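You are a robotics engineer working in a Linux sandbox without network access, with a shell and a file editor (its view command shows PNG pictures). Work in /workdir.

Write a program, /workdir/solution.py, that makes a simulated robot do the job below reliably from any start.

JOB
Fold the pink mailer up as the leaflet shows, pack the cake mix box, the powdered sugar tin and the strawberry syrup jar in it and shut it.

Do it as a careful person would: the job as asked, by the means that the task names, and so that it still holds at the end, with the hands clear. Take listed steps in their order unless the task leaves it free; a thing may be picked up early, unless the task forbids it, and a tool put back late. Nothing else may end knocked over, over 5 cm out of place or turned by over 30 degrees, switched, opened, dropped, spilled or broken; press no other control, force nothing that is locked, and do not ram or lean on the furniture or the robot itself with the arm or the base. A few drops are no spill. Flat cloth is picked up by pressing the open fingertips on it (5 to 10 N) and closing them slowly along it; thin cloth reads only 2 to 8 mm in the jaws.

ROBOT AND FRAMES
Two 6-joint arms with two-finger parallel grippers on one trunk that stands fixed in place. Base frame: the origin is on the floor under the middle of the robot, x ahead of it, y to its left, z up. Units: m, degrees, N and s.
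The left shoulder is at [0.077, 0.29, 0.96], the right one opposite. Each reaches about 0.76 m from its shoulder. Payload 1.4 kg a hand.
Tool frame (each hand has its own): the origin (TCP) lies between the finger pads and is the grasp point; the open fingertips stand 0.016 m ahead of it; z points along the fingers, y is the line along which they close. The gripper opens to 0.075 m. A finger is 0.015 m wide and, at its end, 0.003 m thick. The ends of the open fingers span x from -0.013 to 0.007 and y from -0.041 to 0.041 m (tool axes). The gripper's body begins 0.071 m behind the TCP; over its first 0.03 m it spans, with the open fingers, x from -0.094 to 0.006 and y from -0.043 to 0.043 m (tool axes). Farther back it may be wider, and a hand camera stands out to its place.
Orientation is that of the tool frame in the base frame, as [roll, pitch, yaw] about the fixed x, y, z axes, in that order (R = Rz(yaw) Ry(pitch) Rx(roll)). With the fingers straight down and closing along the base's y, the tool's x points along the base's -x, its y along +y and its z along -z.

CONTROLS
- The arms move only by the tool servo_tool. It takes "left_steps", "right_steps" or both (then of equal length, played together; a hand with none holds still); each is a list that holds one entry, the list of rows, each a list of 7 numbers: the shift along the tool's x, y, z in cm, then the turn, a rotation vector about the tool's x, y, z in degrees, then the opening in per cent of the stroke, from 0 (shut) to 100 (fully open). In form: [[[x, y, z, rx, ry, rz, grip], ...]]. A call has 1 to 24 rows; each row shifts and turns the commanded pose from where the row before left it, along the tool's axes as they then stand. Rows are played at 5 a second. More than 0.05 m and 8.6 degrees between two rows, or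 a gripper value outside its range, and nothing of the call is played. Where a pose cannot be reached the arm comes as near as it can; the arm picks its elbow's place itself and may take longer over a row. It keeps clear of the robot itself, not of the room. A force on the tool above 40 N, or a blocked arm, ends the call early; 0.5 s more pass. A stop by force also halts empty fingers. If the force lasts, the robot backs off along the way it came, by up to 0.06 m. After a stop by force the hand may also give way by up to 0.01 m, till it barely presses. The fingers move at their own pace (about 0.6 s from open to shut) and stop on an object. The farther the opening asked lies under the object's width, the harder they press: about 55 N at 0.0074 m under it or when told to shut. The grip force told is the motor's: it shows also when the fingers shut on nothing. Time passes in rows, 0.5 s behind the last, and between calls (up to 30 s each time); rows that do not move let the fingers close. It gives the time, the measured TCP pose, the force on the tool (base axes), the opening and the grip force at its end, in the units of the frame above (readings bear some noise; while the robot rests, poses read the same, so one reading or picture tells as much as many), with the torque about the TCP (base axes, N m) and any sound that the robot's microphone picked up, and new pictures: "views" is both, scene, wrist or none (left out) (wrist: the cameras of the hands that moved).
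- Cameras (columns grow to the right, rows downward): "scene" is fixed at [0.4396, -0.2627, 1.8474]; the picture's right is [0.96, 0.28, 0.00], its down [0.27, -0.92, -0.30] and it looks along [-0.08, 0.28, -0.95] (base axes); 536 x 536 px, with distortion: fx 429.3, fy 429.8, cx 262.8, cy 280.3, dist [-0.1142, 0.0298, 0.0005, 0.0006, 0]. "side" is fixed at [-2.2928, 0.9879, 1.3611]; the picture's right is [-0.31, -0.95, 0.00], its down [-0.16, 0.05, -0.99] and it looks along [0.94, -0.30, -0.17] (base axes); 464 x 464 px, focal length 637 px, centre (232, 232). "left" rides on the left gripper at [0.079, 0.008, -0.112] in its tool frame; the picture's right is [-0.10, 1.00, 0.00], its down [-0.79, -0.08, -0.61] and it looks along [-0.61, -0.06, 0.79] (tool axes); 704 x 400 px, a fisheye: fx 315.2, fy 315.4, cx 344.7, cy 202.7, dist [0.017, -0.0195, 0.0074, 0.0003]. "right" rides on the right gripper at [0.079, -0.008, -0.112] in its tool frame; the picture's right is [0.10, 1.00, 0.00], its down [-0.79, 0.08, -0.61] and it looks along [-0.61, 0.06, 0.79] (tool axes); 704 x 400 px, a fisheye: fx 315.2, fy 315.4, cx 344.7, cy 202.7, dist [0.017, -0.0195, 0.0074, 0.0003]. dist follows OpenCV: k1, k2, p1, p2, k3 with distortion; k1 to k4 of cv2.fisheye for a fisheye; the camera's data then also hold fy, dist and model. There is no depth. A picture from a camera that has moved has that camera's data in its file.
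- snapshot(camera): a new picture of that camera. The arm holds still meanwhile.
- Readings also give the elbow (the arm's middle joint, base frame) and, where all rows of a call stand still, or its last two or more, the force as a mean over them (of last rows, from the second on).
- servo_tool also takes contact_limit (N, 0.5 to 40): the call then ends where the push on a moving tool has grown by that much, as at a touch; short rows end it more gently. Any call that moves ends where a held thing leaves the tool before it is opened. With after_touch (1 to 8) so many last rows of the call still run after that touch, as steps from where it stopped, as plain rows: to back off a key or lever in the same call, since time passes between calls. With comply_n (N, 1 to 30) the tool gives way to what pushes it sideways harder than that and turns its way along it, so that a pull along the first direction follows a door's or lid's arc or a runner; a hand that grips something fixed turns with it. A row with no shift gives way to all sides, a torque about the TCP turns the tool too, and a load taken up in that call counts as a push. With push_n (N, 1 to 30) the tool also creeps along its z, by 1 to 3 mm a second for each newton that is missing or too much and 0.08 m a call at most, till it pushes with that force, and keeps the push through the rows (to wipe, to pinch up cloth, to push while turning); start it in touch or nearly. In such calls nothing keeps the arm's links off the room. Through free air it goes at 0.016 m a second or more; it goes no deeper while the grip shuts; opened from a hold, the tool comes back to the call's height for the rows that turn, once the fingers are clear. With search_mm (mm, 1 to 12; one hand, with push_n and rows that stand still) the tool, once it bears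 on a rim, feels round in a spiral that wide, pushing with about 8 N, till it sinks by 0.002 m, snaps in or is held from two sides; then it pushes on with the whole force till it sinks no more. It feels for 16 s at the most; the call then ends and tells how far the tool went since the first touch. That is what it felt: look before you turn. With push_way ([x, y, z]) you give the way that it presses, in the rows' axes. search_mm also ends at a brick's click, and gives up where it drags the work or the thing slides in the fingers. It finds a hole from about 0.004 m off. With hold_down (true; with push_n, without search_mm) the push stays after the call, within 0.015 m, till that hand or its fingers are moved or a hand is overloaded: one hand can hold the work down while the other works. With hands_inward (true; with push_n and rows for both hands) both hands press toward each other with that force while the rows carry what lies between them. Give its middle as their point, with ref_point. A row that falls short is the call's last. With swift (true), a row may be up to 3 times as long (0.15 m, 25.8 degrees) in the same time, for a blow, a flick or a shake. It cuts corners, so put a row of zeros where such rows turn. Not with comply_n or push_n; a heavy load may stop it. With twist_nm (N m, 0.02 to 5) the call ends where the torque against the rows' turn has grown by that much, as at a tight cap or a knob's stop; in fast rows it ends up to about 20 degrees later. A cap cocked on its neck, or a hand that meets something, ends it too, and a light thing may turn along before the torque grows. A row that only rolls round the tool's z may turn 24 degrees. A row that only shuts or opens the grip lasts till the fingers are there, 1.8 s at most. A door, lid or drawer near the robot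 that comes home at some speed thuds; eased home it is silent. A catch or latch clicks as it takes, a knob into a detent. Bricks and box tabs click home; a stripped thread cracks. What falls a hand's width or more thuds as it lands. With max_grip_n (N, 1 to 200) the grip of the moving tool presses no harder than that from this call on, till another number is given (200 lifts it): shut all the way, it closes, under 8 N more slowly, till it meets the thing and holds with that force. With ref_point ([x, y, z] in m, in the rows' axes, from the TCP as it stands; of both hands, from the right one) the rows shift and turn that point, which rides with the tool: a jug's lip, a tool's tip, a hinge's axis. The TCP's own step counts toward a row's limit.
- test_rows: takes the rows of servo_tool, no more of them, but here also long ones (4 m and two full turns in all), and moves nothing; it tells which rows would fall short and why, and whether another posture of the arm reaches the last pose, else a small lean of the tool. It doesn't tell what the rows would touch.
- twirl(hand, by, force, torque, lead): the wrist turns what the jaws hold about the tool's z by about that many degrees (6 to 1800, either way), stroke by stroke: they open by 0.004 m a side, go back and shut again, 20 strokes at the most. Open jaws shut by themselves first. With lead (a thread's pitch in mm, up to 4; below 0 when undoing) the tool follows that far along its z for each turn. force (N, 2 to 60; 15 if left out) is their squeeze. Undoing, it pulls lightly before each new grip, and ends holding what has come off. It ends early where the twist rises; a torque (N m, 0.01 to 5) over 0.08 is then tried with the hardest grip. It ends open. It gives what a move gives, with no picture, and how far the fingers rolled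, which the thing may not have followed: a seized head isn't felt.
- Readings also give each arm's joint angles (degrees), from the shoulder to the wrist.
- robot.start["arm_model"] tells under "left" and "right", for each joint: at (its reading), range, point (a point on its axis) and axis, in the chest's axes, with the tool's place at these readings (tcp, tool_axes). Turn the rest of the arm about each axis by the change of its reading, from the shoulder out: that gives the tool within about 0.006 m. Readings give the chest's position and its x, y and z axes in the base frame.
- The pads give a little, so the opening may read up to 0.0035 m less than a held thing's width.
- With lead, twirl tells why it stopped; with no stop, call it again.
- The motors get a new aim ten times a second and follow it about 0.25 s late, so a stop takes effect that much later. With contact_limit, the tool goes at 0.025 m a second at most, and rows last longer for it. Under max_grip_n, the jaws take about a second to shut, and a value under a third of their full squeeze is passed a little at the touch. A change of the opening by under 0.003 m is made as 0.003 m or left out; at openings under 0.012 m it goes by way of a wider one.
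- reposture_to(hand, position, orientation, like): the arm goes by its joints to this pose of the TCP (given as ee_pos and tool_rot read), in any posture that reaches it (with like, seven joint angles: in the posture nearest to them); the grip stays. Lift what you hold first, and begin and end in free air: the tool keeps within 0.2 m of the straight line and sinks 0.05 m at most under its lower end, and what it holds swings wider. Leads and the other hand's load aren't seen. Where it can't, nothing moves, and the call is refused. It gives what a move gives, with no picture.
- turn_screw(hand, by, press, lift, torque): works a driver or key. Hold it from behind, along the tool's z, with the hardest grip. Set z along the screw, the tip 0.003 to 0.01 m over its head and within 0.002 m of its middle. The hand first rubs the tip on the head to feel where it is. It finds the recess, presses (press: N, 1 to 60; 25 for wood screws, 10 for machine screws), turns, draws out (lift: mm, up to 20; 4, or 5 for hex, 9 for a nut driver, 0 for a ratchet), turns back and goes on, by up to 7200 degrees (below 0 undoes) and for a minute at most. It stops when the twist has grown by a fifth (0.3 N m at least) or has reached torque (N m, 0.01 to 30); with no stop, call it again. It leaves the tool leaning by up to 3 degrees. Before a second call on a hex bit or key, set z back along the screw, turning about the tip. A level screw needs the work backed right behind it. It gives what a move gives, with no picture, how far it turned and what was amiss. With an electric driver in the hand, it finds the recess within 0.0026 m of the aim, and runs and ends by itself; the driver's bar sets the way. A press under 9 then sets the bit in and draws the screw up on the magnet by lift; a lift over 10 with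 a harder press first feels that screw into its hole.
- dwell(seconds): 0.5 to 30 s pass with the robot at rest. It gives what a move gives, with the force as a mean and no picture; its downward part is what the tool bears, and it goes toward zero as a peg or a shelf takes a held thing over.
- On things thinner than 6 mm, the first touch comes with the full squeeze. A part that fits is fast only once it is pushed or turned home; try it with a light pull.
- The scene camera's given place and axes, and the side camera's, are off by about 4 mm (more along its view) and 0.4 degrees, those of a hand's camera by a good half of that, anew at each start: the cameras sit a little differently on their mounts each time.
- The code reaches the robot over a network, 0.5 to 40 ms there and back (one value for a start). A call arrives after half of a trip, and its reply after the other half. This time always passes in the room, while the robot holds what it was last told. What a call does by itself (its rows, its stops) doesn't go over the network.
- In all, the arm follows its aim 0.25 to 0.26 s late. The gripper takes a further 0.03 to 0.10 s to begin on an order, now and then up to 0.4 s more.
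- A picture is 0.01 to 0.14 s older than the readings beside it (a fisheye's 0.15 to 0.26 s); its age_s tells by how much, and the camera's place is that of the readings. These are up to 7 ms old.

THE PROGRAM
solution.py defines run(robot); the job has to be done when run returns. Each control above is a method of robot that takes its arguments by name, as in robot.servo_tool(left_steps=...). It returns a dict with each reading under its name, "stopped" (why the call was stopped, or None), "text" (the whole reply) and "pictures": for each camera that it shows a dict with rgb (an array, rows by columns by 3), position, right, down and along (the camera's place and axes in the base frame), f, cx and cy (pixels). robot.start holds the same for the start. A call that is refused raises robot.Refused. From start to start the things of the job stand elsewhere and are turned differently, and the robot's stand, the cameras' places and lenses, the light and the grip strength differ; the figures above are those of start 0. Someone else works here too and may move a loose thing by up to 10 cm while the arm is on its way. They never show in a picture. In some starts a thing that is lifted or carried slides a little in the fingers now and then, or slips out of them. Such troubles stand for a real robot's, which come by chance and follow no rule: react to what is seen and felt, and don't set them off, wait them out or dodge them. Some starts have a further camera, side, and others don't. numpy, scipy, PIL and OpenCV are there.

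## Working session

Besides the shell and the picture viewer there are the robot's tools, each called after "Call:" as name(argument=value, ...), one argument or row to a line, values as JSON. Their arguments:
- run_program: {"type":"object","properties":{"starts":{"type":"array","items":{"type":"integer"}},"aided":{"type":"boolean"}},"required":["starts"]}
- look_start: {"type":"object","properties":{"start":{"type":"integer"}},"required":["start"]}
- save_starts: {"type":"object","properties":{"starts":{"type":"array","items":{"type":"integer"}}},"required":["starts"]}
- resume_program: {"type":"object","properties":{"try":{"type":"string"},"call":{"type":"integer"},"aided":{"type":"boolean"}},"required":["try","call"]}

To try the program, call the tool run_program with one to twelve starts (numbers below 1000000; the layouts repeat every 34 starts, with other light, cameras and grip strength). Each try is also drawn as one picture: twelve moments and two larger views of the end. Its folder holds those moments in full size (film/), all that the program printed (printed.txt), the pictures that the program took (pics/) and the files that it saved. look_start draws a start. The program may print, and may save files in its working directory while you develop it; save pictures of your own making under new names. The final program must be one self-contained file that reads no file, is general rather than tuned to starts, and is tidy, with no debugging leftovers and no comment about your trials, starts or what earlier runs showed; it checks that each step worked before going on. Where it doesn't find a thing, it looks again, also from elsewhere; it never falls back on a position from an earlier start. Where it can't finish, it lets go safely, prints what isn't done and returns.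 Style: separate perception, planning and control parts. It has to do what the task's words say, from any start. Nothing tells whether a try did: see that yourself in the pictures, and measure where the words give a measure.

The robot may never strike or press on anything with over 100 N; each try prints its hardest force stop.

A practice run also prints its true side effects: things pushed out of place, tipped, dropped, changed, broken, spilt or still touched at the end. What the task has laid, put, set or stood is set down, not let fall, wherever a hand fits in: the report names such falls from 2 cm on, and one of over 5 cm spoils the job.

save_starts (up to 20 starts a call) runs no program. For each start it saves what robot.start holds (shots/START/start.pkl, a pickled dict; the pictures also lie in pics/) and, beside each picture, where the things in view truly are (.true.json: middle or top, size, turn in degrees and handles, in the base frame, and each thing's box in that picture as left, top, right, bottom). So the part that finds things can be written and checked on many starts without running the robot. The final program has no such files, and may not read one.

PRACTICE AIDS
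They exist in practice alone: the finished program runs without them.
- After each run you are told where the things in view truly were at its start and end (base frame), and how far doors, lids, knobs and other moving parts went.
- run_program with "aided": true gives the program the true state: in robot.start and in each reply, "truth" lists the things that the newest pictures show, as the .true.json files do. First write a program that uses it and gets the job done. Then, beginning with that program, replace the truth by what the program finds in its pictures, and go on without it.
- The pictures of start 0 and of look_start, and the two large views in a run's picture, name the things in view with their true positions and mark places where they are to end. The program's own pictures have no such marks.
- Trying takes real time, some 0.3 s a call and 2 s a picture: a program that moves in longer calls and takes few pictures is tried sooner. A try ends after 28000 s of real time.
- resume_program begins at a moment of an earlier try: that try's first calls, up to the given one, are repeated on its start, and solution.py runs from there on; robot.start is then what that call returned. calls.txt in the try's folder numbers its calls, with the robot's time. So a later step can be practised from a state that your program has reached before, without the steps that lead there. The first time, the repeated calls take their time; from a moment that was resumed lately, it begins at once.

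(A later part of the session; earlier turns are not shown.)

```bash
cd /workdir
sed -n '/^def twist_ways/,/^def drag_ways/p' src/f1_steps.py; for s in 189 191 192; do ls runs/087_start$s/pics/*.png | sed 's/.*\///' | sort -n | tail -14 | tr '\n' ' '; echo; done; tail -62 runs/087_start192/calls.txt | grep -v test_rows | tr '\n' ';'
```

```text
def twist_ways(mailer, along, skew, last):
    """Jaws that take the flap by its edge and turn it forward, while the lid stays where it is."""
    def holding(lid, flap, width=CARD):
        angles = {'lid': lid, 'flap': flap}
        F = mailer.bent(angles).frames()['flap'] @ frame(rx(-90), (along, 336, CARD / 2))
        return way(F, (0, 0, -22), 90 - 90 * np.sign(skew), (skew, 0), width, angles=angles, touch=('flap',), room=8)

    start, free = holding(mailer.angle('lid'), mailer.angle('flap'), 44), holding(5, last, 30)
    turned = [holding(3, a).pressing(mailer.pose, (0, 1, -4)) for a in np.linspace(mailer.angle('flap') + 12, last, 6)]
    return [start.moved(start.pose, z=-40), start] + turned + [free, free.moved(free.pose, z=-55)]


def over_lid(mailer, along, skew, lid, flap, lean, slack):
    """Jaws across the crease between lid and flap: one tip on the flap, the other `slack` off the lid."""
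    angles = {'lid': lid, 'flap': flap}
    frames, F = mailer.bent(angles).frames(), mailer.pose @ frame(rx(lean))
    point = apply(frames['flap'], (along, 269.5 + FLAP_GRIP, 0))
    width = apply(inverse(frames['lid']), point)[2] / -(frames['lid'][:3, 2] @ F[:3, 1]) + slack
    camera = 90 - 90 * np.sign(skew)
    return way(F, apply(inverse(F), point), camera, (skew, 0), width, int(cos(camera)), angles=angles, touch=('lid', 'flap'), room=5)


def lid_ways(mailer, first, along, skew, final, tuck=128):
    """The jaws bend the flap under the lid, swing the lid down by it and lead the flap in behind the front
    wall. Then the lower fingertip comes off, and the upper one takes the lid home."""
    M = mailer.pose
    fold = [over_lid(mailer, along, skew, 3, first, 0, 27).moved(M, z=14)]
    for lid, flap, slack, force in [(5, first + 3, 27, (0.3, -5)), (8, 96, 26, (0.7, -5.5)), (7, 114, 26, (1, -5.5)),
                                    (5, tuck + 4, 22, (1, -4.5)), (6, tuck + 3, 0, (0.5, -3))]:
        fold.append(over_lid(mailer, along, skew, lid, max(flap, first + 3), 0, slack).pressing(M, (0, *force)))
    spot = apply(inverse(mailer.bent(fold[-1].angles).frames()['lid']) @ fold[-1].pose, fold[-1].at * (1, -1, 1))

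    def on_lid(lid, flap, gap, press):
        angles = {'lid': lid, 'flap': flap}
        frames = mailer.bent(angles).frames()
        upper = apply(inverse(M) @ frames['lid'], spot)
        lower = apply(inverse(M) @ frames['flap'], (along, 269.5 + np.interp(gap, [0, 25], [FLAP_GRIP, 12]), -gap))
        _, y, z = upper - lower
        F = M @ frame(rx(np.degrees(np.arctan2(z, y))), upper)
        w = way(F, (0, 0, 0), 90 - 90 * np.sign(skew), (np.interp(lid, [10, 60], [skew, final]), 0), np.hypot(y, z), -np.sign(skew),
                angles=angles, touch=('lid', 'flap'), room=4)
        return w.pressing(M, (0, 0, -press), w.at * (1, gap > 0, 1))

    swing = [on_lid(*state) for state in [(18, tuck + 2, 0, 2.2), (33, tuck + 1, 0, 2.4), (47, tuck, 0, 2.6), (59, tuck - 3, 0, 3), (68, 115, 0, 3)]]
    home = [on_lid(*state) for state in [(70, 105, 4, 3), (73, 101, 14, 3), (81, 96, 24, 3.5), (90, 90, 25, 4)]]
    return [fold[0].moved(fold[0].pose, z=-35)] + fold + swing + home + [home[-1].moved(M, z=70)]


def lid_plan(planner):
    """One hand turns the flap level, unless it rests so, and the other one takes it over from there."""
    mailer, plans = planner.mailer, [Plan(planner.floor)]
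    level = mailer.angle('flap') > 62
    for (hand, side), last in product(zip(HANDS, (-1, 1)), [min(mailer.angle('flap'), 120)] if level else (80, 70)):
        shut = planner.best([Option(0.004 * (skew + final) + 0.002 * along, hand, lid_ways, last, side * along, side * skew, side * final)
                             for along, skew, final in product((15, 30), (26, 33, 40), (8, 16, 26))])
        if level:
            plans.append(shut)
        elif shut.options:
            beside = planner.rate(hand, shut.ways(mailer)[hand][:3])[1]
            twists = [Option(0.003 * skew + 0.002 * abs(along - 50), OTHER[hand], twist_ways, -side * along, -side * skew, last)
                      for along, skew in product((50, 65, 35), (32, 42, 50))]
            twist = planner.best([o for o in twists if arms_gap(planner.rate(o.hand, o.ways(mailer)[-3:])[1], beside) > 0.5])
            if twist.options:
                plans.append(Plan(min(shut.value, twist.value) - 0.02 * (80 - last), twist.options + shut.options))
    return max(plans, key=lambda p: p.value)


def drag_ways(mailer, place, camera, lean, target):
991_right.png 994_left.png 995_right.png 1015_left.png 1016_right.png 1019_right.png 1082_left.png 1083_right.png 1086_right.png 1105_left.png 1106_right.png 1109_left.png 1139_left.png 1140_right.png 
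850_right.png 869_left.png 870_right.png 873_right.png 926_left.png 927_right.png 937_left.png 938_right.png 941_left.png 965_left.png 966_right.png 969_left.png 998_left.png 999_right.png 
747_right.png 764_left.png 765_right.png 769_right.png 770_left.png 789_left.png 790_right.png 794_left.png 795_right.png 814_left.png 815_right.png 819_right.png 877_left.png 878_right.png 
769 751.7 s servo_tool;770 751.7 s snapshot;772 753.2 s servo_tool;774 754.3 s servo_tool;776 759.1 s servo_tool;778 763.5 s servo_tool;780 765.0 s servo_tool;782 766.0 s servo_tool;784 766.9 s servo_tool;786 767.9 s servo_tool;788 769.4 s servo_tool;790 770.4 s servo_tool;792 771.6 s servo_tool;794 782.8 s servo_tool;796 784.9 s servo_tool;798 789.7 s servo_tool;800 794.4 s servo_tool;802 796.9 s servo_tool;804 798.4 s servo_tool;806 801.6 s servo_tool;808 803.5 s servo_tool;810 805.2 s servo_tool;812 806.6 s servo_tool;814 808.5 s servo_tool;816 810.9 s servo_tool;818 812.6 s servo_tool;820 814.0 s servo_tool;822 815.5 s servo_tool;824 818.1 s servo_tool;826 821.7 s servo_tool;827 821.7 s snapshot;828 821.7 s snapshot;830 828.7 s servo_tool;
```

```bash
cd /workdir && for r in 086 084; do for d in runs/${r}_*; do echo "$(basename $d | cut -c10-) $(sed -n '/^== 16/,/^== 17/p' $d/log.txt | grep -E "<la|twist|alone|tuck" | sed -E 's/ F\([^)]*\)//g; s/ +/ /g; s/ tuck [LR]//; s/ cam.*//; s/ w[0-9]+//g' | tr -d '\n|' | cut -c1-330)"; done; done | grep alone
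```

```text
137  -770 <laR 0.64 (50,74,249) twist R e(1,-4,-2)  li=2 fl=80 alone L e(-3,0,4) R e(5,-2,2)   e(-3,-1,-7)  li=4 fl=124 e(-4,2,-9)  li=1 fl=142 e(-3,1,-1)  M(372,82,-87) ba=91 li=23 e(-2,0,2)  li=38 fl=139 e(-2,-3,-3)  li=55 fl=137 e(-2,-1,-2)  li=64 fl=129 e(-3,0,-2)  fl=118 e(-1,1,-1)  li=68 fl=104 e(-1,2,-2)  li=77 fl=100 e(-2,3,
138  -907 <laR 0.05 (35,74,249) twist R e(0,3,-2)  li=1 fl=82 alone L e(-3,-3,2) R e(-2,2,-4)  li=3 fl=85 e(-3,-3,-11)  li=6 fl=122 e(-3,3,-11)  li=4 fl=142 e(-5,0,-3)  M(381,98,-88) ba=91 li=24 e(-5,-1,-1)  li=39 e(-4,-3,-5)  li=55 fl=138 e(-4,-4,-4)  li=66 fl=130 e(-4,-2,-5)  fl=118 e(-3,-1,-3)  li=69 fl=104 e(-3,1,-3)  li=78 fl=1
139  -1006 <laR 0.16 (50,78,249) twist R e(0,1,-1)  fl=83 alone L e(0,-3,4) R e(-1,1,-2)  li=2 fl=86 e(0,-3,-6)  li=5 fl=119 e(0,4,-7)  li=3 fl=141 e(-1,3,-1)  M(380,98,-89) ba=91 li=25 e(-1,3,2)  li=39 fl=138 e(-1,-3,-4)  li=57 fl=134 e(0,-2,-4)  li=67 fl=125 e(0,-1,-4)  fl=113 e(0,0,-3)  li=70 fl=103 e(0,1,-3)  li=79 fl=99 e(0,3,0
140  -882 <laR 0.30 (35,72,249) twist R e(-1,-2,-4)  li=3 fl=79 alone L e(-4,-1,2) R e(-1,1,5)  fl=81 e(-4,-2,-5)  li=7 fl=118 e(-3,4,-8)  li=3 fl=139 e(-3,3,-1)  M(373,27,-92) ba=91 li=24 e(-3,3,2)  li=38 e(-3,0,1)  li=52 fl=135 e(-3,-2,0)  li=63 fl=124 e(-3,-1,-3)  li=67 fl=113 e(-2,2,1)  fl=104 e(-2,2,-2)  li=77 fl=100 e(-2,3,-1)
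141  -912 <laR 0.45 (50,76,249) twist R e(1,-2,-4)  li=1 fl=81 alone L e(-2,-1,3) R e(2,-1,-3)  li=3 fl=85 e(-2,-5,-12)  li=1 fl=125 e(-4,2,-11)  li=2 fl=143 e(-3,-2,-1)  M(358,127,-90) ba=91 li=22 e(-3,-2,0)  li=38 e(-2,-2,-1)  li=52 fl=141 r.wi=88 e(-2,-1,-1)  li=62 fl=132 e(-1,1,1)  fl=126 e(-1,1,0)  li=66 fl=112 e(-1,1,-1)  li=7
144  -1052 <laR 0.46 (35,75,249) twist R e(6,-4,-4)  li=3 fl=80 alone L e(-1,-2,4) R e(7,-4,-9)  fl=83 e(-2,0,-3)  li=5 fl=123 e(-3,3,-8)  M(379,61,-87) li=2 fl=143 e(-3,0,2)  M(366,61,-88) ba=91 li=23 e(-1,-2,2)  li=38 e(-1,0,1)  li=52 fl=142 e(0,-1,1)  li=63 fl=134 e(0,0,2)  fl=125 e(0,1,1)  li=68 fl=110 e(0,1,-1)  li=79 fl=99 e(1
146  -929 <laR 0.19 (50,71,249) twist R e(-1,-2,-5)  li=6 fl=76 alone L e(1,-2,2) R e(-2,-2,-5)  fl=78 e(1,-1,-3)  li=10 fl=116 e(1,6,-1)  li=4 fl=132 e(1,6,2)  li=29 e(1,3,2)  li=45 fl=130 e(0,-3,-6)  li=63 fl=124 e(0,-1,-5)  li=71 fl=115 r.wi=89 e(0,2,-2)  fl=104 e(1,3,-1)   e(1,4,-2)  li=81 fl=98 e(0,4,-2)  li=91 fl=89 e(0,1,-4) 
147  -836 <laR 0.70 (50,76,249) twist R e(-2,-7,0)  li=2 fl=82 alone L e(-2,0,4) R e(3,-3,-2)  fl=85 e(-2,-1,-4)  li=6 fl=123 e(-3,2,-7)  li=2 fl=140 e(-3,2,-1)  M(381,84,-89) ba=91 li=25 e(-3,2,3)  li=39 fl=138 e(-3,-2,-2)  li=56 fl=134 e(-2,-3,-3)  li=67 fl=123 e(-2,-1,-2)  fl=112 e(-1,0,-1)  li=70 fl=104 e(-2,2,-1)  li=79 fl=99 e
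119  -1088 <laR 0.47 (35,76,249) twist R e(3,3,-2)  fl=84 alone L e(-1,-3,5) R e(-3,-1,0)  li=1 fl=86 e(-1,-6,-7)  fr=89 li=4 fl=117 e(0,5,-6)  fl=138 e(-3,3,1)  M(388,54,-93) ba=91 li=25 e(-2,2,4)  li=39 e(-2,0,-1)  li=54 fl=135 e(-2,-1,-2)  li=66 fl=127 e(-2,0,-2)  fl=114 e(-1,3,1)  li=68 fl=104 e(-1,3,-1)  li=78 fl=99 e(-1,2,-1) 
127  -1231 <laR 0.12 (65,69,249) twist R e(-1,0,-1)  li=3 fl=78 alone L e(-3,-1,4) R e(0,1,-1)  fl=81 e(-3,-5,-15)  fl=124 e(-5,6,-12)  fl=145 e(-5,6,3)  M(422,86,-90) ba=91 li=18 e(0,17,20)  M(407,79,-89) li=21 fl=161 l.ri=95 l.in=84 e(2,27,37)  M(395,74,-87) fl=172 e(3,35,52)   e(4,30,43)  M(388,72,-86) fl=159 e(4,17,15)  M(376,72
132  -791 <laR 0.47 (35,76,249) twist R e(0,1,-2)  fl=83 alone L e(-4,-1,4) R e(0,1,-4)  li=2 fl=86 e(-3,0,-6)  li=4 fl=121 e(-3,6,-6)  fl=140 e(-4,3,1)  M(372,65,-89) ba=91 li=26 fl=138 e(-4,1,3)  li=40 fl=136 e(-3,-2,-2)  li=57 fl=133 e(-3,-3,-4)  li=68 fl=123 e(-3,-2,-3)  fl=108 e(-3,1,0)  fl=104 e(-2,2,-1)  li=79 fl=99 e(-3,2,-1
```

```bash
cd /workdir; wc -l src/*.py
```

```text
   115 src/a_geometry.py
   127 src/b_robot.py
   130 src/c_mailer.py
   484 src/d_perception.py
   100 src/e_eyes.py
   277 src/f0_planning.py
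   552 src/f1_steps.py
   178 src/g_stands.py
   294 src/i_control.py
   487 src/j_moves.py
   246 src/k_job.py
  2990 total
```

```bash
cd /workdir; cat src/k_job.py
```

```text
# ---------------------------------------------------------------------------------------------
# The job
# ---------------------------------------------------------------------------------------------

# How a side may be left by a roll: the angles of its outer wall, rim and inner wall.
SIDE_STATES = [(90, 78, 100), (52, 33, 78), (48, 20, 48), (38, 5, 27), (3, 0, 19)]


class Job(Hands):
    """The steps of the job. Each is checked by a look, and tried again if it did not work."""

    def steps(self):
        return ([('finding the things', self.get_bearings)] +
                [('creasing a side', self.fold, ('inner', side)) for side in SIDES] +
                [('raising the front wall', self.fold, 'front')] +
                [(f'folding a {ear} in', self.fold, (ear, side)) for ear in ('back ear', 'front ear') for side in SIDES] +
                [('raising the back wall', self.raise_back)] +
                [('rolling a side in', self.lock_side)] * len(SIDES) +
                [('packing the goods', self.pack)] * len(GOODS) +
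                [('folding a wing', self.fold, ('wing', side)) for side in SIDES] +
                [('shutting the lid', self.close), ('putting the board back', self.put_board_back)])

    def work(self, first=0):
        steps = self.steps()
        for k, (title, step, *args) in list(enumerate(steps))[first:]:
            self.made, self.shunned = [], []
            self.begin(k, step, args)  # dev
            try:
                step(*args)
            except Exception as trouble:
                print(traceback.format_exc()[-600:] if not isinstance(trouble, Trouble) else '', end='')  # dev
                print(f'Stopped: {trouble}. Not done:', ', '.join(dict.fromkeys(name for name, *_ in steps[k:])))
                break
            print(f"{self.rig.reply['t']:.0f} s: done with {title}", *[move.__name__ for move in self.made], sep=', ')
        self.clear_away()

    def clear_away(self):
        self.withdraw(HANDS)
        try:
            self.go({hand: replace(PARKED[hand], width=OPEN) for hand in HANDS})
        except Trouble as trouble:
            print(f'The arms stay where they are: {trouble}')

    def whim_for(self, move):
        return 0 if move in (self.drag, self.carry) else min(0.12 * self.made.count(move), 0.36)

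    def attempt(self, move, *args):
        """Makes a move, in another way if this step has made it before; if it breaks off, the hands withdraw."""
        Option.whim = self.whim_for(move)
        self.made.append(move)
        try:
            return move(*args)
        except Trouble as trouble:
            print(f"{self.rig.reply['t']:.0f} s: {move.__name__} broke off: {trouble}")
            self.shunned += [place_of(self.mailer.pose)] * isinstance(trouble, Barred)
            self.withdraw()
        finally:
            Option.whim = 0
            self.eyes.pushed(6, 2.5, 1)

    def get_bearings(self):
        """Looks round from high up, and then at the blank from many sides, which shows the arms' errors."""
        views = [self.eyes.view(hand, self.rig.robot.start['pictures'][hand]) for hand in HANDS]
        seen = self.eyes.discover(views)
        for toward, pitch in ((0, 15), (45, 20), (-45, 20)):
            R = rz(toward) @ ry(-pitch) @ DOWN
            self.go({hand: Way(frame(R, (310, 220 * side + toward, 990)), OPEN) for hand, side in zip(HANDS, SIDES)})
            views += [self.eyes.view(hand) for hand in HANDS]
            seen = (seen and self.eyes.follow(views[-2:])) or self.eyes.discover(views[-2:])
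        self.survey() if seen else self.sweep_for_blank()
        self.eyes.take_stock(views)
        for swing, pitch, roll, far in ((30, -10, 12, 290), (-35, 15, -15, 270), (-15, -15, 17, 250), (45, 20, -8, 270)):
            views += self.watch(self.mailer.pose[:3, 3], spread=80, swing=swing, pitch=pitch, roll=roll, far=far)
            self.eyes.follow(views[-2:])
        self.eyes.tracker.anchor()
        self.eyes.take_stock(views)
        for target in ((600, -200), (650, 300), (450, -450), (700, 0)):
            if 'board' not in [block.name for block in self.planner.blocks]:
                views += self.watch(np.array([*target, TABLE]), pitch=20, far=420)
                self.eyes.take_stock(views)
        self.view_board(40)
        self.eyes.mark_table()
        self.home = self.planner.block('board').pose

    def sweep_for_blank(self):
        for target in product((330, 480), (0, 200, -200)):
            if self.eyes.discover(self.watch(np.array([*target, TABLE]), far=450)):
                return
        raise Trouble('the mailer is not to be seen')

    def stand(self, stage):
        """Slides the mailer to where the arms can do a stage of the job, with the board out of its way."""
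        target = choose_stand(self.planner, stage, self.shunned)
        if target is None:
            return
        enough = stage_value(self.planner.supposing(mailer=replace(self.mailer, pose=target)), stage, self.planner.floor) - 0.1
        misses = [np.inf] * 2
        for _ in range(8):
            miss = max(np.divide(apart(self.mailer.pose, target), (7, 2.2)))
            if miss < 1 or miss > 0.8 * misses[-2] or (miss < 3.5 and stage_value(self.planner, stage, enough) > enough):
                return
            self.note('stand %s %s %.2f' % (stage, vec(place_of(target)), enough))  # dev
            by = clearing_shift(self.planner, target)
            if by is None:
                misses.append(miss)
                stop = next_stop(self.planner, target)
                by_wall = self.eyes.tracker.locked or (self.made.count(self.carry) < 3 and carry_plan(self.planner.supposing(floor=0.15), stop).options)
                self.attempt(self.carry if by_wall else self.drag, stop)
                self.survey()
            else:
                self.shift_board(by)

    def shift_board(self, by):
        self.attempt(self.shove, by)
        self.view_board(np.linalg.norm(by))

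    def view_board(self, reach):
        """Finds the board and the goods on it anew; gives the names of the goods that are not known."""
        board = self.planner.block('board')
        elsewhere = [b.name for b in self.planner.blocks if b not in riders(self.planner)]
        views, sought = self.locate(board, reach), [good for good in GOODS if good.name not in elsewhere]
        for swing, pitch in ((30, 10), (-30, 25), (None, None)):
            sought = self.eyes.find_goods(sought, views)
            if not sought or swing is None:
                return [good.name for good in sought]
            views = self.glance(board.pose[:3, 3], swing, pitch, 380)

    def put_board_back(self):
        for _ in range(3):
            by = (self.home - self.planner.block('board').pose)[:3, 3]
            if np.linalg.norm(by) > 25:
                self.shift_board(by)

    def fold(self, name):
        """Folds a panel till it is seen to rest far enough up."""
        stage, crush = kind(name), 22
        for _ in range(6):
            angle = self.mailer.angle(name)
            if angle >= LEAST[stage]:
                return
            self.stand('box' if stage == 'wing' else stage)
            if stage in ('wing', 'front ear'):
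                self.attempt(self.wing if stage == 'wing' else self.front_ear, name[1])
            elif stage == 'inner' or angle < LIFTED:
                self.attempt(self.pinch_lift, name)
            elif stage == 'front':
                self.attempt(self.scoop, name, crush)
                crush = min(crush + 3, 30)
            else:
                self.attempt(self.scoop, name)
            self.survey(name)
        if self.mailer.angle(name) < LEAST[stage] - 3:
            raise Trouble(f'the {stage} does not stay folded')

    def raise_back(self):
        for _ in range(3):
            if not self.planner.keeper:
                self.stand('crank')
                self.attempt(self.crank)
            if self.planner.keeper:
                self.tilt_back(87)
            self.survey('back')
            if self.planner.keeper and 85 < self.mailer.angle('back') < 89:
                return
        if not self.planner.keeper or not 83 < self.mailer.angle('back') < 91:
            raise Trouble('the back wall does not stand')

    def lock_side(self):
        """Rolls a side over its two ears till its tabs have clicked into their slots, or it stands all the same."""
        locked = [side for side in SIDES if ('outer', side) in self.eyes.tracker.locked]
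        side = -locked[0] if locked else SIDES[HANDS.index(self.planner.keeper)]
        creases, ear, clicks = [(name, side) for name in ('outer', 'rim', 'inner')], ('back ear', side), self.rig.clicks
        for _ in range(6):
            if locked and self.planner.keeper != HANDS[side < 0]:
                self.attempt(self.take_over, -side)
                self.survey(ear)
            if locked:
                self.stand('box')
            rolled = self.mailer.angle(creases[0]) > 80 and sum(map(self.mailer.angle, creases)) > 245
            if rolled and self.made.count(self.reseat) == 2:
                break
            for last in (105, 112, 120):
                if not rolled and self.mailer.angle(ear) < LEAST['back ear']:
                    self.attempt(self.back_ear, side, last)
                    self.survey(ear)
            self.attempt(self.reseat if rolled else self.roll, side)
            if self.rig.clicks - clicks >= 2:
                break
            self.withdraw()
            views = self.watch(apply(self.mailer.pose, (side * 90, 0, 40)))
            self.eyes.decide(views, [dict(zip(creases, angles)) for angles in SIDE_STATES])
            self.survey()
        else:
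            raise Trouble('the tabs of a side do not click in')
        self.eyes.tracker.lock(creases + [('front ear', side), ear])
        if locked:
            self.withdraw(HANDS)
            self.survey()

    def pack(self):
        """Packs the nearest good that is not yet in the box. One that is hard to take is first turned or brought nearer."""
        if not any(block.packed is not None for block in self.planner.blocks):
            self.view_board(30)
        loose = [self.planner.block(good.name) for good in GOODS if self.planner.block(good.name).packed is None]
        good = min(loose, key=lambda g: min(np.linalg.norm(g.pose[:3, 3] - MOUNT[hand]) for hand in HANDS))
        self.locate(good)
        for _ in range(10):
            Option.whim = self.whim_for(self.transfer)
            move, *args = packing_move(self.planner, good)
            if move == 'shift':
                self.shift_board(*args)
            else:
                self.attempt(self.nudge if move == 'turn' else self.transfer, good, *args)
            if not self.mailer.holds(good) or self.eyes.find(good, self.survey(), 15, 15) <= SURE:
                self.locate(good)
            if self.mailer.holds(good):
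                good.packed = inverse(self.mailer.pose) @ good.pose
                return
        raise Trouble(f'the {good.name} could not be packed')

    def locate(self, block, reach=30):
        """Finds a thing anew, from other sides and farther round if need be. Gives the views that show it."""
        for swing, pitch, far, more in ((0, 20, 300, 0), (0, 15, 380, 100), (30, 25, 400, 130), (-30, 5, 450, 220)):
            views = self.glance(block.pose[:3, 3], swing, pitch, far + block.size[0] / 3)
            if views and self.eyes.find(block, views, reach + more, 30 if block.name == 'board' else 90) > SURE:
                if block.name != 'board' and abs((rest := self.resting(block.pose))[2, 3] - block.pose[2, 3]) > 1:
                    block.pose = rest
                    self.eyes.find(block, views, 25, 10)
                return views
        raise Trouble(f'the {block.name} is not to be seen')

    def close(self):
        for _ in range(4):
            self.stand('box')
            self.attempt(self.shut)
            self.survey('lid', 'flap')
            if self.mailer.angle('lid') > 77:
                return
            if self.mailer.angle('lid') < 15:
                for side in SIDES:
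                    self.fold(('wing', side))
        raise Trouble('the lid does not stay shut')


def run(robot):
    Job(Rig(robot)).work()
```

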